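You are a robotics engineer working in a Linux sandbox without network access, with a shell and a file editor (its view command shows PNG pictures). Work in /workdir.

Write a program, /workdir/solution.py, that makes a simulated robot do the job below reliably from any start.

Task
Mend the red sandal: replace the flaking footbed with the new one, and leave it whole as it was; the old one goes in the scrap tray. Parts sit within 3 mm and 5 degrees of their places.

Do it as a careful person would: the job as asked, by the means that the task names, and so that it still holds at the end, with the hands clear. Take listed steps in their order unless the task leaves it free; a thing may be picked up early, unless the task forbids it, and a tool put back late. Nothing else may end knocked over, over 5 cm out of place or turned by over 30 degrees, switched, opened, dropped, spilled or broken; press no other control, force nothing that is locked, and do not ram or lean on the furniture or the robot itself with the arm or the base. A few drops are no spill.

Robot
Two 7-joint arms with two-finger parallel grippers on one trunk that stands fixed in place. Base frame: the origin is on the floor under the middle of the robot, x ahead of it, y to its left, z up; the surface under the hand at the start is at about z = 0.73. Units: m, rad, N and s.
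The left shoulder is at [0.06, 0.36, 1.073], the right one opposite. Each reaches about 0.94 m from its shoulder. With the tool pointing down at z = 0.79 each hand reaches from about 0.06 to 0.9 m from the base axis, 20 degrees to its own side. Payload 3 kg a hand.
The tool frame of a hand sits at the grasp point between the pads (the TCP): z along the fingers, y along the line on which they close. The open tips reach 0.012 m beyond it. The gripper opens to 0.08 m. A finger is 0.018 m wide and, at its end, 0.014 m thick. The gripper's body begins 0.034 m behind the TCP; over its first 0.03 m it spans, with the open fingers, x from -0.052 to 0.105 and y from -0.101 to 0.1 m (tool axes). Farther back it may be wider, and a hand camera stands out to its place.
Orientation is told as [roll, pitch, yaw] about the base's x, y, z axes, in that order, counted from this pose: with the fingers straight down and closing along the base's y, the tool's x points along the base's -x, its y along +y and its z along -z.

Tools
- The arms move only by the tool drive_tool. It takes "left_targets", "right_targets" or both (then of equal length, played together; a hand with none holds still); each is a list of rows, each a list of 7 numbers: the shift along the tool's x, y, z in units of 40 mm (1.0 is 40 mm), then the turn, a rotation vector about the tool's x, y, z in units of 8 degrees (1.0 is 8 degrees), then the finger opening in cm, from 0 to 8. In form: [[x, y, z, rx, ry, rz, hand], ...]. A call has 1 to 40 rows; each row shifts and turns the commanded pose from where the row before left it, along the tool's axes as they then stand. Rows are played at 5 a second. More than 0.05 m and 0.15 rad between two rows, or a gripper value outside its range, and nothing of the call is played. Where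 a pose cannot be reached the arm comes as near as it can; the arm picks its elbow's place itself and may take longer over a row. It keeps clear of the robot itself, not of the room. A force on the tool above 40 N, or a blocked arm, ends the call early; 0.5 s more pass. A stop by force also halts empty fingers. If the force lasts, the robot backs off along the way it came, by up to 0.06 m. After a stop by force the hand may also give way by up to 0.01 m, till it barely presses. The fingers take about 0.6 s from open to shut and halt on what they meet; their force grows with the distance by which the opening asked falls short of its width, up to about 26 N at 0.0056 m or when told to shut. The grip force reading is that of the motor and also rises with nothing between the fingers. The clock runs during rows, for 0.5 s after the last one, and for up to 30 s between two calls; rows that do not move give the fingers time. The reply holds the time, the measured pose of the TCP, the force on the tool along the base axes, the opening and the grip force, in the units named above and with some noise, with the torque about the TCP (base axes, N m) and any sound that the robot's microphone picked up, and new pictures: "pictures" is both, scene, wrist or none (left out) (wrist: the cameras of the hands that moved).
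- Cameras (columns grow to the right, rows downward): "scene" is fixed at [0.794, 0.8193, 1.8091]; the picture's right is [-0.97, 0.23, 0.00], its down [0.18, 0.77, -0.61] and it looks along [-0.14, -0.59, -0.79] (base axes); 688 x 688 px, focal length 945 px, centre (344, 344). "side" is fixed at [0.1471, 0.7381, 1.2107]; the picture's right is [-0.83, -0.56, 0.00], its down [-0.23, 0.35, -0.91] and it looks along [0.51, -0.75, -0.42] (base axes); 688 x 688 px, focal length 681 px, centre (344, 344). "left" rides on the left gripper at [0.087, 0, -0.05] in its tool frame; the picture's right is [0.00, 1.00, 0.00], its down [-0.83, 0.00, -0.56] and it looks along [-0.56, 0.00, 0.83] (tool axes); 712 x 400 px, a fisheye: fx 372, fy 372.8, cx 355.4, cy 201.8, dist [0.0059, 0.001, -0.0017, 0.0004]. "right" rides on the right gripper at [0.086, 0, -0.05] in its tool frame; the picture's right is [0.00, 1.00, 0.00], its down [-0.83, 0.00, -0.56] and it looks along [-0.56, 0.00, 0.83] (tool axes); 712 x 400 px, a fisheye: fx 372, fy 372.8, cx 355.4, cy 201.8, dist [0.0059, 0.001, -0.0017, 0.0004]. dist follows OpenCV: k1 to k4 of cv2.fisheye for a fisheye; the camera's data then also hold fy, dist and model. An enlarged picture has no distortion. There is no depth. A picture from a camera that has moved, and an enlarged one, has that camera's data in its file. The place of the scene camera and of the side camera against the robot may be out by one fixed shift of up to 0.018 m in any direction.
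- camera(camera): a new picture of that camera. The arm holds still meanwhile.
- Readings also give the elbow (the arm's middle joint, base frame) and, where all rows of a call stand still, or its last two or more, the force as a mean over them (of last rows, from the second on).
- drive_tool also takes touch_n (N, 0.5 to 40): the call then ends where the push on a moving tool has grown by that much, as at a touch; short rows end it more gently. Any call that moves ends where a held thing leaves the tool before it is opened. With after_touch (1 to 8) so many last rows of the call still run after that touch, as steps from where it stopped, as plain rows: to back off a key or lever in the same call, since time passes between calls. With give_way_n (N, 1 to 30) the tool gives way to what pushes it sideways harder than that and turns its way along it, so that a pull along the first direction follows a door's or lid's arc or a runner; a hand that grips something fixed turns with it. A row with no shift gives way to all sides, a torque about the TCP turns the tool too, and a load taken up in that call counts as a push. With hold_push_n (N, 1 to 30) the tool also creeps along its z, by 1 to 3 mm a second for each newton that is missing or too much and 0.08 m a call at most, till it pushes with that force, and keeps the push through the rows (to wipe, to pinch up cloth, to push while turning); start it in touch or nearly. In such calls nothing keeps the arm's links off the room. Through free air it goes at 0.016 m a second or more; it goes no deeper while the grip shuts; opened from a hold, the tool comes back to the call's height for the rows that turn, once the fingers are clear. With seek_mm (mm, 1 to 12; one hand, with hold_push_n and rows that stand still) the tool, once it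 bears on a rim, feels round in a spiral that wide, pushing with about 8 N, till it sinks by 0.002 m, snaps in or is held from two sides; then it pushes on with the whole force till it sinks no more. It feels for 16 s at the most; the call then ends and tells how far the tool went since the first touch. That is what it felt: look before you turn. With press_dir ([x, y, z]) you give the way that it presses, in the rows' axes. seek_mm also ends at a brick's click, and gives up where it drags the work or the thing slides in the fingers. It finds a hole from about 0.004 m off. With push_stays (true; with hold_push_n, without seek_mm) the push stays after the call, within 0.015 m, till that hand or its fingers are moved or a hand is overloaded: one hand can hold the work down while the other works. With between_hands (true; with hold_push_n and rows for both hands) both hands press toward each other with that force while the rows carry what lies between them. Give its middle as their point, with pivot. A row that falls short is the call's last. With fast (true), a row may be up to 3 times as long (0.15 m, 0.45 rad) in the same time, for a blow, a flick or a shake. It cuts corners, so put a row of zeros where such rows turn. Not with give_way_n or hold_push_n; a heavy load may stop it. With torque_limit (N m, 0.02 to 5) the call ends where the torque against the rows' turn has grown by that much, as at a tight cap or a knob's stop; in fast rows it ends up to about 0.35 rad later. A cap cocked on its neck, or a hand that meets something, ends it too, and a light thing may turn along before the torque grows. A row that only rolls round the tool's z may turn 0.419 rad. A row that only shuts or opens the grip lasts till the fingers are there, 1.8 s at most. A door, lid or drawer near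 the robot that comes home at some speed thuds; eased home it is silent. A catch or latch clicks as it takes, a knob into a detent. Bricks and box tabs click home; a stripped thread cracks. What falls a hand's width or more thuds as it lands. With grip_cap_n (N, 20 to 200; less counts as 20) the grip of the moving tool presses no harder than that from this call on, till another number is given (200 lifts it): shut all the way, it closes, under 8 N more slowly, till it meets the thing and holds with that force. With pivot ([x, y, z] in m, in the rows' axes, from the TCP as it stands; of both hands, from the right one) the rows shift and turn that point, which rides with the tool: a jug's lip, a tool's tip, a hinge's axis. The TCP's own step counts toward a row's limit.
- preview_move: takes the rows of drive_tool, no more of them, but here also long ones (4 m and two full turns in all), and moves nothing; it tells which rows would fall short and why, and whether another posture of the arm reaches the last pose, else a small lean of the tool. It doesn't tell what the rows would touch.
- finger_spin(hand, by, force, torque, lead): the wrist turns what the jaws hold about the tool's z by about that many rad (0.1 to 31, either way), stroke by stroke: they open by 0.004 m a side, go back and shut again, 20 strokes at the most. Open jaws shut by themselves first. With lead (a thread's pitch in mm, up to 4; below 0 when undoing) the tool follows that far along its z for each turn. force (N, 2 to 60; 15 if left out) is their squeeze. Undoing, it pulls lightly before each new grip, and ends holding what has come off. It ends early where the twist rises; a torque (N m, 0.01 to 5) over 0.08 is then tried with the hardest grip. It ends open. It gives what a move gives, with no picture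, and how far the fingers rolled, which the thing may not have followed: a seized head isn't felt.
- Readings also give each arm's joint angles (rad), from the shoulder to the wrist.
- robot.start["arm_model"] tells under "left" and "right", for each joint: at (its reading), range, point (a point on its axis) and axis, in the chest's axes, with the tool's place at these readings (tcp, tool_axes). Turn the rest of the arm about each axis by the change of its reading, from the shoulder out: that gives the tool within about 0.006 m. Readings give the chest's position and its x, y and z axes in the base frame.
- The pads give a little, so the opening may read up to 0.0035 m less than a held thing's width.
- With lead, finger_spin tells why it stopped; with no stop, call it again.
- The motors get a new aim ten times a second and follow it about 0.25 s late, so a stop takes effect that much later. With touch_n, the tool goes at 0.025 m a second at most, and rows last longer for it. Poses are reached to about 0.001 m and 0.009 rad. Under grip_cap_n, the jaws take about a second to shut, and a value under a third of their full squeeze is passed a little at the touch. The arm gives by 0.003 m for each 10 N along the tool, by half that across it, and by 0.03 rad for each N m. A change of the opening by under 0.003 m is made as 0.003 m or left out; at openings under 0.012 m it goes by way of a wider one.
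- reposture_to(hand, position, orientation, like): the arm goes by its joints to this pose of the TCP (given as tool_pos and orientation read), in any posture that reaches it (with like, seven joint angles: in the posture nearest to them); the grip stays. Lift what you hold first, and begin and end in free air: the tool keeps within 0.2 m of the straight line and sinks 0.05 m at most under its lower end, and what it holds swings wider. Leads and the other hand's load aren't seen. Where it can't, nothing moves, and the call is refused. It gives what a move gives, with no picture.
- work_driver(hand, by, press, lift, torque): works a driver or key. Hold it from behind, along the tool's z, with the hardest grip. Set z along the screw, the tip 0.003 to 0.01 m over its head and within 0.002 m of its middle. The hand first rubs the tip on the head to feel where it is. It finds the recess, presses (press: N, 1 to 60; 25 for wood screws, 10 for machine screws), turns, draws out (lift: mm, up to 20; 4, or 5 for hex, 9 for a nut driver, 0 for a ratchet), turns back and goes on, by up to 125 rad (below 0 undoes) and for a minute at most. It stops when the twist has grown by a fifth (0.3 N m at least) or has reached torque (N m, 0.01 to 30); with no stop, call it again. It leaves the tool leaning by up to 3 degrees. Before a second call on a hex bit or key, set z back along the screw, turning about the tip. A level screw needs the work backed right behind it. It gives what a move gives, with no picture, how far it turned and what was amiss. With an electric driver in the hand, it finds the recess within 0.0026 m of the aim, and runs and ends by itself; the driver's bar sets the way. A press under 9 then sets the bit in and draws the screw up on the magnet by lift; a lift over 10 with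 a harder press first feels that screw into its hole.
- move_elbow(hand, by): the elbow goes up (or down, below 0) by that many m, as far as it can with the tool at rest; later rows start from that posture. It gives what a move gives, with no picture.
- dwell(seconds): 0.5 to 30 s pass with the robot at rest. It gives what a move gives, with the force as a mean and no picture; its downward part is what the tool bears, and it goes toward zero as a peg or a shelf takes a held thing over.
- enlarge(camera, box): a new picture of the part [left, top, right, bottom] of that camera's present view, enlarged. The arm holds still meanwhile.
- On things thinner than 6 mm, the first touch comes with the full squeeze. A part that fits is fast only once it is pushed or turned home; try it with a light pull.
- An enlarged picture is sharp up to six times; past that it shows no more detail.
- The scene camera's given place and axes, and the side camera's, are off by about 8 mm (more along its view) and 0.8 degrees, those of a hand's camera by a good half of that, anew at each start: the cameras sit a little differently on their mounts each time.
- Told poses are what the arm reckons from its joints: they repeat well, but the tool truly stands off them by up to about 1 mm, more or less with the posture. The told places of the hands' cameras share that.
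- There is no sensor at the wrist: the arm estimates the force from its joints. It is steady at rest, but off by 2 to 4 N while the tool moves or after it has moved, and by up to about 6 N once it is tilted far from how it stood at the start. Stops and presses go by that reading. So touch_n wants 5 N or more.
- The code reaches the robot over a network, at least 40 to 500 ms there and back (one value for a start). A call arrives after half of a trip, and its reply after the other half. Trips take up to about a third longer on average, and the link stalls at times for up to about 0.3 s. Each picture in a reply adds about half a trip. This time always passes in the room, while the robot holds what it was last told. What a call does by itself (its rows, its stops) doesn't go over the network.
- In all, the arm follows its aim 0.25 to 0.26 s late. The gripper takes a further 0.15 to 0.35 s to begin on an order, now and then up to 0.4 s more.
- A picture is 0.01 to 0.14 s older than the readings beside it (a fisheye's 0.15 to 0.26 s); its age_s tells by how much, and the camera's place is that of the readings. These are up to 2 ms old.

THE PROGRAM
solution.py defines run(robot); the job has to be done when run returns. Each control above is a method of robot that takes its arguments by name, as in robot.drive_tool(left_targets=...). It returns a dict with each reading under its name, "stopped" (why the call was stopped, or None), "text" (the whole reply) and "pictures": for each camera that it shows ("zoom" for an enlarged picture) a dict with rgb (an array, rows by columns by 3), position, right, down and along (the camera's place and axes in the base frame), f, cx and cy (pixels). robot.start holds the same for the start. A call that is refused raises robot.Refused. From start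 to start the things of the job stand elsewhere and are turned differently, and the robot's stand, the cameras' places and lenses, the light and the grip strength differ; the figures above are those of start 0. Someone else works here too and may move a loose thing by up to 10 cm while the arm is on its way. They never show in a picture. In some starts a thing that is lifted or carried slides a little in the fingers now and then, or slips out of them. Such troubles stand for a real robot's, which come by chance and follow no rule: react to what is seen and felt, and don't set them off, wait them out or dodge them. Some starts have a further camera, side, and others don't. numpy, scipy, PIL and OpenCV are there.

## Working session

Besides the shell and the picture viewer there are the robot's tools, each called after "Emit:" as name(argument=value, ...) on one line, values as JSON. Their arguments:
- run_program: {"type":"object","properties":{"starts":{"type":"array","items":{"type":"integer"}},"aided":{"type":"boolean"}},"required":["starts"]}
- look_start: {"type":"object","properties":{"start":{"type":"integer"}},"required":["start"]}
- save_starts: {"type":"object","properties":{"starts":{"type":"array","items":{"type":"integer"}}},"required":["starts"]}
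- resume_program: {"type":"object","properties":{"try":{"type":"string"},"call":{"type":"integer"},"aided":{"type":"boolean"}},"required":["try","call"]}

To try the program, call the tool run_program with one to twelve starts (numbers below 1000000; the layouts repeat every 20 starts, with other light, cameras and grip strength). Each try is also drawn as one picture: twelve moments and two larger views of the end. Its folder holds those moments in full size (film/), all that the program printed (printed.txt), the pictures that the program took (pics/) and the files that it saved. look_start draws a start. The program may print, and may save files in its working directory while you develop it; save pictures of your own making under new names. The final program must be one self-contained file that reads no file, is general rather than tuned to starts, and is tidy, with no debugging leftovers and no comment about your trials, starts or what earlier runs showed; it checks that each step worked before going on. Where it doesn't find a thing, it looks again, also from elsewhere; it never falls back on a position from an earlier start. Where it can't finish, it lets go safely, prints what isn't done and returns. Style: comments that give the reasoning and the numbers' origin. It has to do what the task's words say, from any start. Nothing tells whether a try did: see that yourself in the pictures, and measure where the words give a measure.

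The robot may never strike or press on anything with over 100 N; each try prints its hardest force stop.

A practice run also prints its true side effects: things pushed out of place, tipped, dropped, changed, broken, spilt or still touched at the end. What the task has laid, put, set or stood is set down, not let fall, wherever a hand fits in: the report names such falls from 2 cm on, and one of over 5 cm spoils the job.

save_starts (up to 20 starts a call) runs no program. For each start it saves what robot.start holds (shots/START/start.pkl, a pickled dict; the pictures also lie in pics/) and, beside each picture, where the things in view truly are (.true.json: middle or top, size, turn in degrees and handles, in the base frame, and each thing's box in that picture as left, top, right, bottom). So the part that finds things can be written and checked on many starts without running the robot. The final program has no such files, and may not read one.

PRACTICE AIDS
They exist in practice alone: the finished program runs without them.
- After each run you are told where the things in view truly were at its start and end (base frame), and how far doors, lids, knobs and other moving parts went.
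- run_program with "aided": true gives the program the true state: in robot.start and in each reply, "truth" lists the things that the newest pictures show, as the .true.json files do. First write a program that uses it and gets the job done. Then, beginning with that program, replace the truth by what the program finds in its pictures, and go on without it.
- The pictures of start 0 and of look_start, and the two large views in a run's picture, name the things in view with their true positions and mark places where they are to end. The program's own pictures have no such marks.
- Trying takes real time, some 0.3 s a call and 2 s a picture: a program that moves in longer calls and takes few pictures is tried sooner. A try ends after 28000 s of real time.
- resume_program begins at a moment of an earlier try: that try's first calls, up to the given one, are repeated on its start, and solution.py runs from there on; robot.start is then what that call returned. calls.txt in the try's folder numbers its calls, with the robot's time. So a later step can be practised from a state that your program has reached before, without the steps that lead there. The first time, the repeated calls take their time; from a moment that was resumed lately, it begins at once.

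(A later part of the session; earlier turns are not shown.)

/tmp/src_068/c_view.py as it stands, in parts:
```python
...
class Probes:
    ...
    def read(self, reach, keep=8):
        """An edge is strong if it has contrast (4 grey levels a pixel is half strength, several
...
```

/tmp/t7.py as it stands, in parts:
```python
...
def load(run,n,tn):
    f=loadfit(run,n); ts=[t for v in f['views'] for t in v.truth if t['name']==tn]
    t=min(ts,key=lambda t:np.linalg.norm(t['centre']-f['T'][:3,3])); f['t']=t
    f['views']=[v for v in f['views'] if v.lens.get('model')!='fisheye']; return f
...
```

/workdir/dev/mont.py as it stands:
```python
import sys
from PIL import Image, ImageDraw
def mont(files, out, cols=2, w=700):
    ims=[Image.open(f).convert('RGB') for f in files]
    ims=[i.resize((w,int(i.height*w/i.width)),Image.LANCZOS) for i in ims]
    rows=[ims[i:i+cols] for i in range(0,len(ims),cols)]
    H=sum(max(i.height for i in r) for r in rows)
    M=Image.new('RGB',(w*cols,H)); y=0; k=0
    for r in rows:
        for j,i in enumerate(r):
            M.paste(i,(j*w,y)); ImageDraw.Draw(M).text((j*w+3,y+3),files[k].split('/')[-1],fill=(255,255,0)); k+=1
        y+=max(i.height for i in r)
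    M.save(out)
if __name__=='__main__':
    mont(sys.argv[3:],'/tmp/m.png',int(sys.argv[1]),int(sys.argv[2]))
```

Emit:
run_program(starts=[412,413,414,415,416,417,418,419,433,444,451,468])

```text
start 412: the program ran to its end; ended at 872 s after 521 calls; force stops 1, the hardest at 40 N; side effects: none; picture: runs/069_start412/film.png
truly, at the start (base frame, m): red sandal sole middle [0.612, 0.008, 0.747], turned -124.0 degrees; new footbed middle [0.622, 0.29, 0.748], turned 0.0 degrees; heel pad middle [0.662, 0.083, 0.757], turned -124.0 degrees; toe strap middle [0.581, -0.038, 0.775], turned -124.0 degrees; ankle strap middle [0.656, 0.073, 0.786], turned -124.0 degrees; brass cap middle [0.533, -0.005, 0.763], turned -124.0 degrees; brass cap middle [0.63, -0.07, 0.763], turned -124.0 degrees; brass cap middle [0.605, 0.085, 0.763], turned -124.0 degrees; brass cap middle [0.686, 0.03, 0.763], turned -124.0 degrees; flaking footbed middle [0.612, 0.008, 0.751], turned -124.0 degrees; scrap tray top [0.585, -0.301, 0.734], turned -105.0 degrees; scrap tray middle [0.585, -0.301, 0.745], turned -105.0 degrees; leaflet middle [0.88, 0.05, 0.863], turned -89.0 degrees
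truly, at the end (base frame, m): red sandal sole middle [0.611, 0.008, 0.747], turned -123.0 degrees; new footbed middle [0.61, 0.008, 0.751], turned -123.0 degrees; heel pad middle [0.658, 0.084, 0.757], turned -125.0 degrees; toe strap middle [0.581, -0.038, 0.775], turned -124.0 degrees; ankle strap middle [0.652, 0.074, 0.786], turned -122.0 degrees; brass cap middle [0.532, -0.006, 0.763], turned -123.0 degrees; brass cap middle [0.629, -0.069, 0.763], turned -123.0 degrees; brass cap middle [0.602, 0.085, 0.763], turned -123.0 degrees; brass cap middle [0.684, 0.032, 0.763], turned -122.0 degrees; flaking footbed middle [0.586, -0.301, 0.736], turned -14.0 degrees; scrap tray top [0.585, -0.301, 0.734], turned -105.0 degrees; scrap tray middle [0.585, -0.301, 0.745], turned -105.0 degrees
Setback: the fingers missed the heel pad.
Done.

start 413: the program ran to its end; ended at 809 s after 534 calls; force stops 0; side effects: none; picture: runs/069_start413/film.png
truly, at the start (base frame, m): red sandal sole middle [0.667, 0.031, 0.747], turned -61.0 degrees; new footbed middle [0.722, 0.29, 0.748], turned 0.0 degrees; heel pad middle [0.623, 0.109, 0.757], turned -61.0 degrees; toe strap middle [0.693, -0.017, 0.775], turned -61.0 degrees; ankle strap middle [0.629, 0.099, 0.786], turned -61.0 degrees; brass cap middle [0.642, -0.046, 0.763], turned -61.0 degrees; brass cap middle [0.744, 0.011, 0.763], turned -61.0 degrees; brass cap middle [0.594, 0.059, 0.763], turned -61.0 degrees; brass cap middle [0.68, 0.107, 0.763], turned -61.0 degrees; flaking footbed middle [0.666, 0.031, 0.751], turned -61.0 degrees; scrap tray top [0.644, -0.256, 0.734], turned -99.0 degrees; scrap tray middle [0.644, -0.256, 0.745], turned -99.0 degrees
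truly, at the end (base frame, m): red sandal sole middle [0.665, 0.031, 0.747], turned -60.0 degrees; new footbed middle [0.664, 0.031, 0.751], turned -60.0 degrees; heel pad middle [0.619, 0.108, 0.757], turned -60.0 degrees; toe strap middle [0.693, -0.017, 0.775], turned -60.0 degrees; ankle strap middle [0.625, 0.098, 0.786], turned -59.0 degrees; brass cap middle [0.643, -0.046, 0.763], turned -59.0 degrees; brass cap middle [0.743, 0.012, 0.763], turned -60.0 degrees; brass cap middle [0.593, 0.058, 0.763], turned -60.0 degrees; brass cap middle [0.678, 0.107, 0.763], turned -54.0 degrees; flaking footbed middle [0.645, -0.255, 0.736], turned -10.0 degrees; scrap tray top [0.644, -0.256, 0.734], turned -99.0 degrees; scrap tray middle [0.644, -0.256, 0.745], turned -99.0 degrees
Setback: the fingers missed the left rear cap.
Done.

start 414: the program ran to its end; ended at 824 s after 484 calls; force stops 0; side effects: none; picture: runs/069_start414/film.png
truly, at the start (base frame, m): red sandal sole middle [0.728, 0.056, 0.747], turned -141.0 degrees; new footbed middle [0.722, 0.29, 0.748], turned 0.0 degrees; heel pad middle [0.798, 0.113, 0.757], turned -141.0 degrees; toe strap middle [0.685, 0.022, 0.775], turned -141.0 degrees; ankle strap middle [0.788, 0.105, 0.786], turned -141.0 degrees; brass cap middle [0.649, 0.067, 0.763], turned -141.0 degrees; brass cap middle [0.721, -0.023, 0.763], turned -141.0 degrees; brass cap middle [0.744, 0.132, 0.763], turned -141.0 degrees; flaking footbed middle [0.728, 0.056, 0.751], turned -141.0 degrees; scrap tray top [0.668, -0.255, 0.734], turned -71.0 degrees; scrap tray middle [0.668, -0.255, 0.745], turned -71.0 degrees
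truly, at the end (base frame, m): red sandal sole middle [0.725, 0.059, 0.747], turned -139.0 degrees; new footbed middle [0.726, 0.06, 0.751], turned -139.0 degrees; heel pad middle [0.792, 0.12, 0.757], turned -150.0 degrees; toe strap middle [0.684, 0.022, 0.775], turned -139.0 degrees; ankle strap middle [0.783, 0.112, 0.786], turned -138.0 degrees; brass cap middle [0.646, 0.066, 0.763], turned -138.0 degrees; brass cap middle [0.722, -0.021, 0.763], turned -139.0 degrees; brass cap middle [0.738, 0.136, 0.763], turned -138.0 degrees; brass cap middle [0.803, 0.062, 0.763], turned -138.0 degrees; flaking footbed middle [0.666, -0.255, 0.736], turned 19.0 degrees; scrap tray top [0.668, -0.255, 0.734], turned -71.0 degrees; scrap tray middle [0.668, -0.255, 0.745], turned -71.0 degrees
Done.

start 415: the program ran to its end; ended at 795 s after 507 calls; force stops 0; side effects: none; picture: runs/069_start415/film.png
truly, at the start (base frame, m): red sandal sole middle [0.593, 0.087, 0.747], turned -160.0 degrees; new footbed middle [0.722, 0.29, 0.748], turned 0.0 degrees; heel pad middle [0.678, 0.118, 0.757], turned -160.0 degrees; toe strap middle [0.542, 0.068, 0.775], turned -160.0 degrees; ankle strap middle [0.667, 0.114, 0.786], turned -160.0 degrees; brass cap middle [0.522, 0.122, 0.763], turned -160.0 degrees; brass cap middle [0.562, 0.013, 0.763], turned -160.0 degrees; brass cap middle [0.633, 0.154, 0.763], turned -160.0 degrees; brass cap middle [0.667, 0.062, 0.763], turned -160.0 degrees; flaking footbed middle [0.594, 0.087, 0.751], turned -160.0 degrees; scrap tray top [0.668, -0.281, 0.734], turned -76.0 degrees; scrap tray middle [0.668, -0.281, 0.745], turned -76.0 degrees
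truly, at the end (base frame, m): red sandal sole middle [0.592, 0.086, 0.747], turned -159.0 degrees; new footbed middle [0.592, 0.086, 0.751], turned -159.0 degrees; heel pad middle [0.676, 0.119, 0.757], turned -170.0 degrees; toe strap middle [0.541, 0.066, 0.775], turned -159.0 degrees; ankle strap middle [0.665, 0.115, 0.786], turned -158.0 degrees; brass cap middle [0.52, 0.12, 0.763], turned -158.0 degrees; brass cap middle [0.562, 0.012, 0.763], turned -159.0 degrees; brass cap middle [0.631, 0.153, 0.763], turned -159.0 degrees; brass cap middle [0.666, 0.062, 0.763], turned -159.0 degrees; flaking footbed middle [0.666, -0.281, 0.736], turned 14.0 degrees; scrap tray top [0.668, -0.281, 0.734], turned -76.0 degrees; scrap tray middle [0.668, -0.281, 0.745], turned -76.0 degrees
Done.

start 416: the program ran to its end; ended at 748 s after 465 calls; force stops 0; side effects: none; picture: runs/069_start416/film.png
truly, at the start (base frame, m): red sandal sole middle [0.651, -0.013, 0.747], turned -72.0 degrees; new footbed middle [0.722, 0.24, 0.748], turned 0.0 degrees; heel pad middle [0.623, 0.073, 0.757], turned -72.0 degrees; toe strap middle [0.668, -0.065, 0.775], turned -72.0 degrees; ankle strap middle [0.627, 0.061, 0.786], turned -72.0 degrees; brass cap middle [0.613, -0.083, 0.763], turned -72.0 degrees; brass cap middle [0.723, -0.047, 0.763], turned -72.0 degrees; brass cap middle [0.586, 0.029, 0.763], turned -72.0 degrees; brass cap middle [0.679, 0.06, 0.763], turned -72.0 degrees; flaking footbed middle [0.651, -0.013, 0.751], turned -72.0 degrees; scrap tray top [0.732, -0.336, 0.734], turned -91.0 degrees; scrap tray middle [0.732, -0.336, 0.745], turned -91.0 degrees
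truly, at the end (base frame, m): red sandal sole middle [0.649, -0.014, 0.747], turned -71.0 degrees; new footbed middle [0.649, -0.014, 0.751], turned -71.0 degrees; heel pad middle [0.618, 0.071, 0.757], turned -71.0 degrees; toe strap middle [0.668, -0.066, 0.775], turned -71.0 degrees; ankle strap middle [0.623, 0.059, 0.786], turned -70.0 degrees; brass cap middle [0.613, -0.085, 0.763], turned -71.0 degrees; brass cap middle [0.722, -0.047, 0.763], turned -71.0 degrees; brass cap middle [0.583, 0.026, 0.763], turned -71.0 degrees; brass cap middle [0.676, 0.059, 0.763], turned -71.0 degrees; flaking footbed middle [0.73, -0.334, 0.736], turned -1.0 degrees; scrap tray top [0.732, -0.336, 0.734], turned -91.0 degrees; scrap tray middle [0.732, -0.336, 0.745], turned -91.0 degrees
Done.

start 417: the program ran to its end; ended at 803 s after 505 calls; force stops 0; side effects: none; picture: runs/069_start417/film.png
truly, at the start (base frame, m): red sandal sole middle [0.534, 0.04, 0.747], turned -110.0 degrees; new footbed middle [0.622, 0.29, 0.748], turned 0.0 degrees; heel pad middle [0.564, 0.124, 0.757], turned -110.0 degrees; toe strap middle [0.515, -0.012, 0.775], turned -110.0 degrees; ankle strap middle [0.56, 0.113, 0.786], turned -110.0 degrees; brass cap middle [0.46, 0.008, 0.763], turned -110.0 degrees; brass cap middle [0.569, -0.032, 0.763], turned -110.0 degrees; brass cap middle [0.508, 0.113, 0.763], turned -110.0 degrees; brass cap middle [0.6, 0.08, 0.763], turned -110.0 degrees; flaking footbed middle [0.534, 0.04, 0.751], turned -110.0 degrees; scrap tray top [0.621, -0.309, 0.734], turned -84.0 degrees; scrap tray middle [0.621, -0.309, 0.745], turned -84.0 degrees; leaflet middle [0.886, 0.068, 0.863], turned -87.0 degrees
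truly, at the end (base frame, m): red sandal sole middle [0.533, 0.039, 0.747], turned -109.0 degrees; new footbed middle [0.533, 0.039, 0.751], turned -109.0 degrees; heel pad middle [0.561, 0.125, 0.757], turned -112.0 degrees; toe strap middle [0.516, -0.013, 0.775], turned -109.0 degrees; ankle strap middle [0.558, 0.113, 0.786], turned -108.0 degrees; brass cap middle [0.461, 0.006, 0.763], turned -109.0 degrees; brass cap middle [0.571, -0.031, 0.763], turned -109.0 degrees; brass cap middle [0.506, 0.112, 0.763], turned -109.0 degrees; brass cap middle [0.599, 0.081, 0.763], turned -108.0 degrees; flaking footbed middle [0.619, -0.308, 0.736], turned 6.0 degrees; scrap tray top [0.621, -0.309, 0.734], turned -84.0 degrees; scrap tray middle [0.621, -0.309, 0.745], turned -84.0 degrees
Setback: the ankle strap is not where it was.
Done.

start 418: the program ran to its end; ended at 954 s after 479 calls; force stops 0; side effects: none; picture: runs/069_start418/film.png
truly, at the start (base frame, m): red sandal sole middle [0.529, 0.057, 0.747], turned -67.0 degrees; new footbed middle [0.622, 0.34, 0.748], turned 0.0 degrees; heel pad middle [0.493, 0.14, 0.757], turned -67.0 degrees; toe strap middle [0.55, 0.006, 0.775], turned -67.0 degrees; ankle strap middle [0.498, 0.128, 0.786], turned -67.0 degrees; brass cap middle [0.497, -0.017, 0.763], turned -67.0 degrees; brass cap middle [0.604, 0.029, 0.763], turned -67.0 degrees; brass cap middle [0.46, 0.093, 0.763], turned -67.0 degrees; brass cap middle [0.55, 0.131, 0.763], turned -67.0 degrees; flaking footbed middle [0.528, 0.057, 0.751], turned -67.0 degrees; scrap tray top [0.593, -0.258, 0.734], turned -110.0 degrees; scrap tray middle [0.593, -0.258, 0.745], turned -110.0 degrees; leaflet middle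 [0.885, 0.129, 0.863], turned -91.0 degrees
truly, at the end (base frame, m): red sandal sole middle [0.527, 0.057, 0.747], turned -65.0 degrees; new footbed middle [0.526, 0.057, 0.751], turned -65.0 degrees; heel pad middle [0.488, 0.138, 0.757], turned -69.0 degrees; toe strap middle [0.55, 0.007, 0.775], turned -66.0 degrees; ankle strap middle [0.494, 0.127, 0.786], turned -65.0 degrees; brass cap middle [0.497, -0.017, 0.763], turned -65.0 degrees; brass cap middle [0.603, 0.031, 0.763], turned -66.0 degrees; brass cap middle [0.458, 0.091, 0.763], turned -65.0 degrees; brass cap middle [0.547, 0.132, 0.763], turned -66.0 degrees; flaking footbed middle [0.592, -0.255, 0.736], turned -21.0 degrees; scrap tray top [0.593, -0.258, 0.734], turned -110.0 degrees; scrap tray middle [0.593, -0.258, 0.745], turned -110.0 degrees; leaflet middle [0.885, 0.129, 0.863], turned -91.0 degrees
Done.

start 419: the program ran to its end; ended at 821 s after 513 calls; force stops 0; side effects: none; picture: runs/069_start419/film.png
truly, at the start (base frame, m): red sandal sole middle [0.451, 0.081, 0.747], turned -110.0 degrees; new footbed middle [0.622, 0.34, 0.748], turned 0.0 degrees; heel pad middle [0.482, 0.165, 0.757], turned -110.0 degrees; toe strap middle [0.432, 0.029, 0.775], turned -110.0 degrees; ankle strap middle [0.478, 0.154, 0.786], turned -110.0 degrees; brass cap middle [0.378, 0.049, 0.763], turned -110.0 degrees; brass cap middle [0.487, 0.009, 0.763], turned -110.0 degrees; brass cap middle [0.426, 0.154, 0.763], turned -110.0 degrees; brass cap middle [0.518, 0.12, 0.763], turned -110.0 degrees; flaking footbed middle [0.451, 0.081, 0.751], turned -110.0 degrees; scrap tray top [0.617, -0.256, 0.734], turned -92.0 degrees; scrap tray middle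 [0.617, -0.256, 0.745], turned -92.0 degrees; leaflet middle [0.862, 0.083, 0.863], turned -88.0 degrees
truly, at the end (base frame, m): red sandal sole middle [0.449, 0.08, 0.747], turned -109.0 degrees; new footbed middle [0.449, 0.08, 0.751], turned -108.0 degrees; heel pad middle [0.477, 0.165, 0.757], turned -119.0 degrees; toe strap middle [0.432, 0.028, 0.775], turned -109.0 degrees; ankle strap middle [0.473, 0.154, 0.786], turned -108.0 degrees; brass cap middle [0.377, 0.047, 0.763], turned -108.0 degrees; brass cap middle [0.487, 0.01, 0.763], turned -110.0 degrees; brass cap middle [0.422, 0.153, 0.763], turned -108.0 degrees; brass cap middle [0.515, 0.122, 0.763], turned -109.0 degrees; flaking footbed middle [0.615, -0.255, 0.736], turned -2.0 degrees; scrap tray top [0.617, -0.256, 0.734], turned -92.0 degrees; scrap tray middle [0.617, -0.256, 0.745], turned -92.0 degrees; leaflet middle [0.862, 0.083, 0.863], turned -88.0 degrees
Setback: the fingers missed the heel pad.
Done.

start 433: the program ran to its end; ended at 896 s after 505 calls; force stops 1, the hardest at 40 N; side effects: none; picture: runs/069_start433/film.png
truly, at the start (base frame, m): red sandal sole middle [0.667, 0.031, 0.747], turned -61.0 degrees; new footbed middle [0.722, 0.29, 0.748], turned 0.0 degrees; heel pad middle [0.623, 0.109, 0.757], turned -61.0 degrees; toe strap middle [0.693, -0.017, 0.775], turned -61.0 degrees; ankle strap middle [0.629, 0.099, 0.786], turned -61.0 degrees; brass cap middle [0.642, -0.046, 0.763], turned -61.0 degrees; brass cap middle [0.744, 0.011, 0.763], turned -61.0 degrees; brass cap middle [0.594, 0.059, 0.763], turned -61.0 degrees; brass cap middle [0.68, 0.107, 0.763], turned -61.0 degrees; flaking footbed middle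 [0.666, 0.031, 0.751], turned -61.0 degrees; scrap tray top [0.644, -0.256, 0.734], turned -99.0 degrees; scrap tray middle [0.644, -0.256, 0.745], turned -99.0 degrees; leaflet middle [0.968, 0.147, 0.863], turned -88.0 degrees
truly, at the end (base frame, m): red sandal sole middle [0.665, 0.03, 0.747], turned -60.0 degrees; new footbed middle [0.664, 0.03, 0.751], turned -60.0 degrees; heel pad middle [0.618, 0.108, 0.757], turned -49.0 degrees; toe strap middle [0.692, -0.017, 0.775], turned -61.0 degrees; ankle strap middle [0.625, 0.097, 0.786], turned -59.0 degrees; brass cap middle [0.642, -0.047, 0.763], turned -59.0 degrees; brass cap middle [0.742, 0.012, 0.763], turned -60.0 degrees; brass cap middle [0.592, 0.057, 0.763], turned -60.0 degrees; brass cap middle [0.677, 0.107, 0.763], turned -60.0 degrees; flaking footbed middle [0.644, -0.254, 0.736], turned -9.0 degrees; scrap tray top [0.644, -0.256, 0.734], turned -99.0 degrees; scrap tray middle [0.644, -0.256, 0.745], turned -99.0 degrees
Setback: the left hand was stopped (stopped in row 5 (left hand): the force on the tool passed its limit at 40 N (the readings are from after the stop); the commanded pose is now the measured one).
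Done.

start 444: the program ran to its end; ended at 918 s after 509 calls; force stops 0; side effects: none; picture: runs/069_start444/film.png
truly, at the start (base frame, m): red sandal sole middle [0.548, -0.086, 0.747], turned -63.0 degrees; new footbed middle [0.622, 0.24, 0.748], turned 0.0 degrees; heel pad middle [0.507, -0.006, 0.757], turned -63.0 degrees; toe strap middle [0.573, -0.135, 0.775], turned -63.0 degrees; ankle strap middle [0.513, -0.016, 0.786], turned -63.0 degrees; brass cap middle [0.521, -0.161, 0.763], turned -63.0 degrees; brass cap middle [0.625, -0.108, 0.763], turned -63.0 degrees; brass cap middle [0.477, -0.054, 0.763], turned -63.0 degrees; brass cap middle [0.564, -0.01, 0.763], turned -63.0 degrees; flaking footbed middle [0.548, -0.086, 0.751], turned -63.0 degrees; scrap tray top [0.673, -0.357, 0.734], turned -87.0 degrees; scrap tray middle [0.673, -0.357, 0.745], turned -87.0 degrees; leaflet middle [0.87, 0.044, 0.863], turned -89.0 degrees
truly, at the end (base frame, m): red sandal sole middle [0.546, -0.087, 0.747], turned -62.0 degrees; new footbed middle [0.547, -0.087, 0.751], turned -62.0 degrees; heel pad middle [0.504, -0.008, 0.757], turned -62.0 degrees; toe strap middle [0.572, -0.135, 0.775], turned -62.0 degrees; ankle strap middle [0.509, -0.018, 0.786], turned -61.0 degrees; brass cap middle [0.521, -0.163, 0.763], turned -61.0 degrees; brass cap middle [0.623, -0.108, 0.763], turned -62.0 degrees; brass cap middle [0.475, -0.057, 0.763], turned -62.0 degrees; brass cap middle [0.561, -0.011, 0.763], turned -61.0 degrees; flaking footbed middle [0.673, -0.356, 0.736], turned 3.0 degrees; scrap tray top [0.673, -0.357, 0.734], turned -87.0 degrees; scrap tray middle [0.673, -0.357, 0.745], turned -87.0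 degrees
Done.

start 451: the program ran to its end; ended at 957 s after 512 calls; force stops 0; side effects: none; picture: runs/069_start451/film.png
truly, at the start (base frame, m): red sandal sole middle [0.474, -0.029, 0.747], turned -140.0 degrees; new footbed middle [0.622, 0.29, 0.748], turned 0.0 degrees; heel pad middle [0.543, 0.029, 0.757], turned -140.0 degrees; toe strap middle [0.432, -0.064, 0.775], turned -140.0 degrees; ankle strap middle [0.534, 0.022, 0.786], turned -140.0 degrees; brass cap middle [0.395, -0.019, 0.763], turned -140.0 degrees; brass cap middle [0.469, -0.108, 0.763], turned -140.0 degrees; brass cap middle [0.489, 0.048, 0.763], turned -140.0 degrees; brass cap middle [0.552, -0.027, 0.763], turned -140.0 degrees; flaking footbed middle [0.474, -0.028, 0.751], turned -140.0 degrees; scrap tray top [0.58, -0.314, 0.734], turned -89.0 degrees; scrap tray middle [0.58, -0.314, 0.745], turned -89.0 degrees; leaflet middle [0.874, 0.085, 0.863], turned -93.0 degrees
truly, at the end (base frame, m): red sandal sole middle [0.473, -0.028, 0.747], turned -139.0 degrees; new footbed middle [0.473, -0.028, 0.751], turned -139.0 degrees; heel pad middle [0.539, 0.032, 0.757], turned -140.0 degrees; toe strap middle [0.432, -0.064, 0.775], turned -140.0 degrees; ankle strap middle [0.531, 0.024, 0.786], turned -138.0 degrees; brass cap middle [0.394, -0.021, 0.763], turned -138.0 degrees; brass cap middle [0.47, -0.108, 0.763], turned -139.0 degrees; brass cap middle [0.486, 0.048, 0.763], turned -139.0 degrees; brass cap middle [0.551, -0.026, 0.763], turned -138.0 degrees; flaking footbed middle [0.578, -0.315, 0.736], turned 1.0 degrees; scrap tray top [0.58, -0.314, 0.734], turned -89.0 degrees; scrap tray middle [0.58, -0.314, 0.745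], turned -89.0 degrees; leaflet middle [0.874, 0.085, 0.863], turned -93.0 degrees
Done.

start 468: the program ran to its end; ended at 899 s after 487 calls; force stops 1, the hardest at 40 N; side effects: none; picture: runs/069_start468/film.png
truly, at the start (base frame, m): red sandal sole middle [0.443, 0.11, 0.747], turned -47.0 degrees; new footbed middle [0.622, 0.34, 0.748], turned 0.0 degrees; heel pad middle [0.381, 0.175, 0.757], turned -47.0 degrees; toe strap middle [0.481, 0.07, 0.775], turned -47.0 degrees; ankle strap middle [0.39, 0.167, 0.786], turned -47.0 degrees; brass cap middle [0.439, 0.03, 0.763], turned -47.0 degrees; brass cap middle [0.523, 0.11, 0.763], turned -47.0 degrees; brass cap middle [0.366, 0.12, 0.763], turned -47.0 degrees; brass cap middle [0.438, 0.187, 0.763], turned -47.0 degrees; flaking footbed middle [0.443, 0.11, 0.751], turned -47.0 degrees; scrap tray top [0.535, -0.226, 0.734], turned -73.0 degrees; scrap tray middle [0.535, -0.226, 0.745], turned -73.0 degrees
truly, at the end (base frame, m): red sandal sole middle [0.443, 0.109, 0.747], turned -45.0 degrees; new footbed middle [0.443, 0.108, 0.751], turned -45.0 degrees; heel pad middle [0.38, 0.172, 0.757], turned -48.0 degrees; toe strap middle [0.482, 0.07, 0.775], turned -46.0 degrees; ankle strap middle [0.388, 0.164, 0.786], turned -45.0 degrees; brass cap middle [0.44, 0.029, 0.763], turned -46.0 degrees; brass cap middle [0.523, 0.111, 0.763], turned -70.0 degrees; brass cap middle [0.366, 0.117, 0.763], turned -46.0 degrees; brass cap middle [0.436, 0.186, 0.763], turned -45.0 degrees; flaking footbed middle [0.535, -0.226, 0.736], turned 16.0 degrees; scrap tray top [0.535, -0.226, 0.734], turned -73.0 degrees; scrap tray middle [0.535, -0.226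, 0.745], turned -73.0 degrees; leaflet middle [0.889, 0.199, 0.863], turned -93.0 degrees
Done.
```

```bash
cd /workdir; python3 - <<'P'
s=open('/tmp/chk.py').read()
a=s.index('D={'); b=s.index('S=np')
D='''D={412:"611 8 747 -123 610 8 751 -123 658 84 757 -125 581 -38 775 -124 652 74 786 -122 532 -6 763 -123 629 -69 763 -123 602 85 763 -123 684 32 763 -122 586 -301 736 -14 585 -301 734 -105",
413:"665 31 747 -60 664 31 751 -60 619 108 757 -60 693 -17 775 -60 625 98 786 -59 643 -46 763 -59 743 12 763 -60 593 58 763 -60 678 107 763 -54 645 -255 736 -10 644 -256 734 -99",
414:"725 59 747 -139 726 60 751 -139 792 120 757 -150 684 22 775 -139 783 112 786 -138 646 66 763 -138 722 -21 763 -139 738 136 763 -138 803 62 763 -138 666 -255 736 19 668 -255 734 -71",
415:"592 86 747 -159 592 86 751 -159 676 119 757 -170 541 66 775 -159 665 115 786 -158 520 120 763 -158 562 12 763 -159 631 153 763 -159 666 62 763 -159 666 -281 736 14 668 -281 734 -76",
416:"649 -14 747 -71 649 -14 751 -71 618 71 757 -71 668 -66 775 -71 623 59 786 -70 613 -85 763 -71 722 -47 763 -71 583 26 763 -71 676 59 763 -71 730 -334 736 -1 732 -336 734 -91",
417:"533 39 747 -109 533 39 751 -109 561 125 757 -112 516 -13 775 -109 558 113 786 -108 461 6 763 -109 571 -31 763 -109 506 112 763 -109 599 81 763 -108 619 -308 736 6 621 -309 734 -84",
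418:"527 57 747 -65 526 57 751 -65 488 138 757 -69 550 7 775 -66 494 127 786 -65 497 -17 763 -65 603 31 763 -66 458 91 763 -65 547 132 763 -66 592 -255 736 -21 593 -258 734 -110",
419:"449 80 747 -109 449 80 751 -108 477 165 757 -119 432 28 775 -109 473 154 786 -108 377 47 763 -108 487 10 763 -110 422 153 763 -108 515 122 763 -109 615 -255 736 -2 617 -256 734 -92",
433:"665 30 747 -60 664 30 751 -60 618 108 757 -49 692 -17 775 -61 625 97 786 -59 642 -47 763 -59 742 12 763 -60 592 57 763 -60 677 107 763 -60 644 -254 736 -9 644 -256 734 -99",
444:"546 -87 747 -62 547 -87 751 -62 504 -8 757 -62 572 -135 775 -62 509 -18 786 -61 521 -163 763 -61 623 -108 763 -62 475 -57 763 -62 561 -11 763 -61 673 -356 736 3 673 -357 734 -87",
451:"473 -28 747 -139 473 -28 751 -139 539 32 757 -140 432 -64 775 -140 531 24 786 -138 394 -21 763 -138 470 -108 763 -139 486 48 763 -139 551 -26 763 -138 578 -315 736 1 580 -314 734 -89",
468:"443 109 747 -45 443 108 751 -45 380 172 757 -48 482 70 775 -46 388 164 786 -45 440 29 763 -46 523 111 763 -70 366 117 763 -46 436 186 763 -45 535 -226 736 16 535 -226 734 -73"}
'''
exec(s[:a]+D+s[b:])
P
awk '{t=$2; if (NR>1 && t-p>14) print "gap", $0; p=t}' runs/069_start433/calls.txt | head; grep -n -i "stop" runs/069_start433/calls.txt | head; ls runs/069_start433/pics | grep png | awk -F_ '{print $1}' | uniq | tr '\n' ' '
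```

```text
412 off [1.  2.1 0.1 1.6 0.7 1.  0.6 0.9] dz 0.0 yaw bed/toe/ankle [ 0. -1.  1.] pad -2.0 caps [0. 0. 0. 1.] tray 1.0
413 off [1.  1.4 0.6 1.1 0.8 0.5 0.6 0.7] dz 0.0 yaw bed/toe/ankle [0. 0. 1.] pad 0.0 caps [1. 0. 0. 6.] tray 1.0
414 off [1.4 2.2 1.  2.  0.9 0.5 0.7 0.8] dz 0.0 yaw bed/toe/ankle [0. 0. 1.] pad -11.0 caps [1. 0. 1. 1.] tray 2.0
415 off [0.  0.7 0.5 1.1 0.5 0.6 0.6 0.5] dz 0.0 yaw bed/toe/ankle [0. 0. 1.] pad -11.0 caps [1. 0. 0. 0.] tray 2.0
416 off [0.  1.7 1.1 1.  0.9 0.3 0.8 0.4] dz 0.0 yaw bed/toe/ankle [0. 0. 1.] pad 0.0 caps [0. 0. 0. 0.] tray 3.0
417 off [0.  1.6 0.9 0.5 0.8 1.4 0.4 1.2] dz 0.0 yaw bed/toe/ankle [0. 0. 1.] pad -3.0 caps [0. 0. 0. 1.] tray 2.0
418 off [1.  1.1 0.3 0.7 0.8 0.7 0.8 1. ] dz 0.0 yaw bed/toe/ankle [ 0. -1.  0.] pad -4.0 caps [ 0. -1.  0. -1.] tray 3.0
419 off [0.  1.3 0.9 1.4 0.8 1.4 0.4 1.2] dz 0.0 yaw bed/toe/ankle [1. 0. 1.] pad -10.0 caps [ 1. -1.  1.  0.] tray 2.0
433 off [1.  2.  0.8 1.1 0.5 1.  0.7 0.7] dz 0.0 yaw bed/toe/ankle [ 0. -1.  1.] pad 11.0 caps [1. 0. 0. 0.] tray 2.0
444 off [1.  0.5 0.6 0.4 0.4 0.3 0.4 0.1] dz 0.0 yaw bed/toe/ankle [0. 0. 1.] pad 0.0 caps [1. 0. 0. 1.] tray 1.0
451 off [0.  2.1 0.5 1.2 0.9 0.5 0.4 0.7] dz 0.0 yaw bed/toe/ankle [ 0. -1.  1.] pad -1.0 caps [1. 0. 0. 1.] tray 2.0
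468 off [1.  0.9 0.2 0.2 0.9 0.2 0.2 0.8] dz 0.0 yaw bed/toe/ankle [ 0. -1.  0.] pad -3.0 caps [ -1. -25.  -1.   0.] tray 0.0
gap 13 44.9 s drive_tool
000 002 004 007 010 012 015 021 026 032 038 044 049 055 064 070 098 099 104 105 112 140 141 146 147 155 181 182 186 187 192 218 219 223 224 231 238 242 248 256 260 266 272 273 278 279 284 291 297 301 306 313 315 322 328 329 335 336 345 346 352 362 370 375 382 390 395 396 403 404 418 419 426 427 433 434 450 451 456 457 463 464 481 482 488 489 495 496 512 513 516 529 532 536 539 542 545 548 556 
```

```bash
cd /workdir; ls runs/069_start433/pics | grep png | sed -n '1,200p' | tr '\n' ' ' | cut -c1-1800; echo; sed -n '1,3p;90,112p' runs/069_start433/calls.txt
```

```text
000_left.png 000_right.png 000_scene.png 000_side.png 002_left.png 004_left.png 007_left.png 010_right.png 012_right.png 015_right.png 021_left.png 026_left.png 032_left.png 038_right.png 044_right.png 049_right.png 055_right.png 064_right.png 070_left.png 098_left.png 099_zoom.png 104_left.png 105_zoom.png 112_right.png 140_right.png 141_zoom.png 146_right.png 147_zoom.png 155_left.png 181_left.png 182_zoom.png 186_left.png 187_zoom.png 192_right.png 218_right.png 219_zoom.png 223_right.png 224_zoom.png 231_left.png 238_left.png 242_left.png 248_right.png 256_right.png 260_right.png 266_left.png 272_left.png 273_zoom.png 278_left.png 279_zoom.png 284_right.png 291_right.png 297_right.png 301_right.png 306_left.png 313_left.png 315_left.png 322_left.png 328_left.png 329_zoom.png 335_left.png 336_zoom.png 345_left.png 346_zoom.png 352_right.png 362_right.png 370_right.png 375_left.png 382_left.png 390_left.png 395_right.png 396_zoom.png 403_right.png 404_zoom.png 418_right.png 419_zoom.png 426_left.png 427_zoom.png 433_left.png 434_zoom.png 450_left.png 451_zoom.png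 456_right.png 457_zoom.png 463_right.png 464_zoom.png 481_right.png 482_zoom.png 488_left.png 489_zoom.png 495_left.png 496_zoom.png 512_left.png 513_zoom.png 516_left.png 529_left.png 532_left.png 536_left.png 539_left.png 542_left.png 545_left.png 548_left.png 556_left.png 

1 2.2 s drive_tool
2 2.5 s camera
3 4.9 s drive_tool
90 181.1 s drive_tool
91 185.5 s drive_tool
92 187.4 s drive_tool
93 190.3 s drive_tool
94 191.7 s drive_tool
95 193.6 s drive_tool
96 194.8 s drive_tool
97 196.0 s drive_tool
98 197.2 s drive_tool
99 198.5 s drive_tool
100 199.7 s drive_tool
101 201.0 s drive_tool
102 202.2 s drive_tool
103 203.4 s drive_tool
104 204.7 s drive_tool
105 205.9 s drive_tool
106 207.1 s drive_tool
107 209.3 s drive_tool
108 211.2 s drive_tool
109 213.3 s drive_tool
110 214.8 s drive_tool
111 217.6 s drive_tool
112 218.9 s reposture_to
```

```bash
cd /workdir; P=runs/069_start433/pics; python3 dev/mont.py 3 520 $P/273_zoom.png $P/329_zoom.png $P/512_left.png $P/516_left.png $P/529_left.png $P/536_left.png; tail -42 runs/069_start433/calls.txt | tr '\n' ';'; for f in 516_left 529_left 548_left; do python3 -c "
import json;d=json.load(open('$P/$f.json'));print('$f',d.get('position'),d.get('along'))"; done
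```

```text
464 811.6 s preview_move;465 813.3 s drive_tool;466 813.6 s camera;467 815.2 s drive_tool;468 819.8 s drive_tool;469 822.0 s drive_tool;470 826.0 s drive_tool;471 827.0 s drive_tool;472 828.5 s drive_tool;473 830.5 s drive_tool;474 830.8 s preview_move;475 836.3 s drive_tool;476 837.9 s reposture_to;477 839.2 s reposture_to;478 839.5 s camera;479 840.0 s preview_move;480 843.5 s drive_tool;481 843.8 s camera;482 844.4 s preview_move;483 847.9 s drive_tool;484 849.2 s reposture_to;485 849.6 s camera;486 851.8 s preview_move;487 856.5 s drive_tool;488 856.8 s camera;489 857.2 s preview_move;490 860.7 s drive_tool;491 861.0 s camera;492 861.5 s preview_move;493 865.0 s drive_tool;494 865.3 s camera;495 867.9 s preview_move;496 870.9 s drive_tool;497 871.2 s camera;498 872.8 s drive_tool;499 877.2 s drive_tool;500 879.1 s drive_tool;501 888.5 s drive_tool;502 889.9 s drive_tool;503 891.9 s drive_tool;504 892.2 s camera;505 896.2 s drive_tool;516_left [0.558, 0.0843, 0.916] [-0.0132, -0.5598, -0.8286]
529_left [0.4722, -0.0785, 1.0388] [0.1682, 0.2982, -0.9395]
548_left [0.5872, 0.079, 0.916] [-0.0927, -0.5507, -0.8296]
```

View /tmp/m.png

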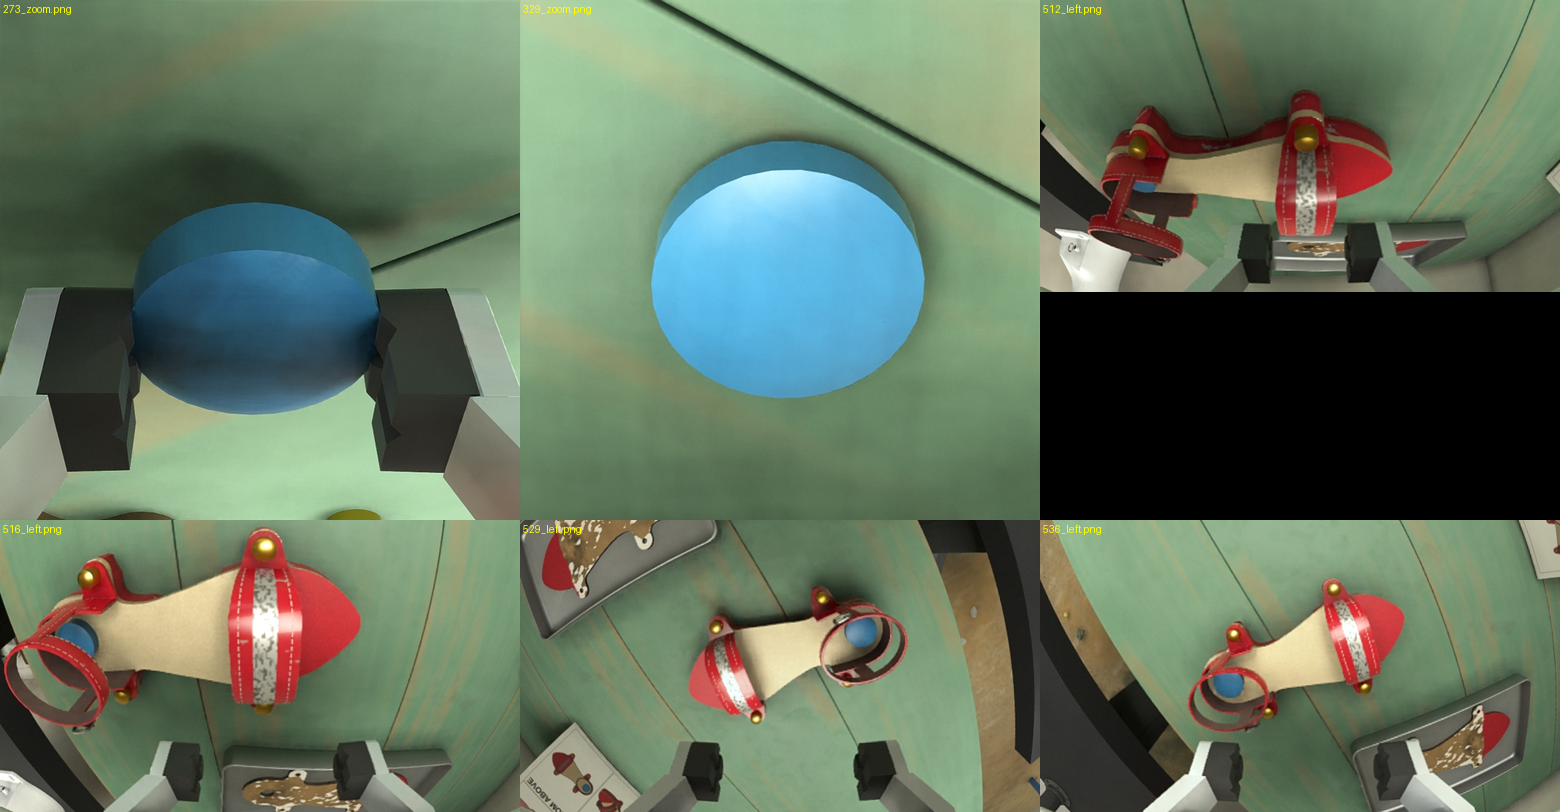

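```bash
cd /workdir; cmp solution.py runs/069_start468/solution.py && cmp solution.py runs/068_start400/solution.py && echo same; tail -4 solution.py; grep -c -E "truth|_S\[|open\(" solution.py; cat runs/06[89]_*/printed.txt | cut -c1-60 | sort | uniq -c
```

```text
same


def run(robot):
    Job(robot).mend()
0
     24 Done.
      1 Setback: the ankle strap is not where it was.
      1 Setback: the fingers missed the ankle strap.
      5 Setback: the fingers missed the heel pad.
      1 Setback: the fingers missed the left rear cap.
      1 Setback: the left hand was stopped (stopped in row 5 (left h
```

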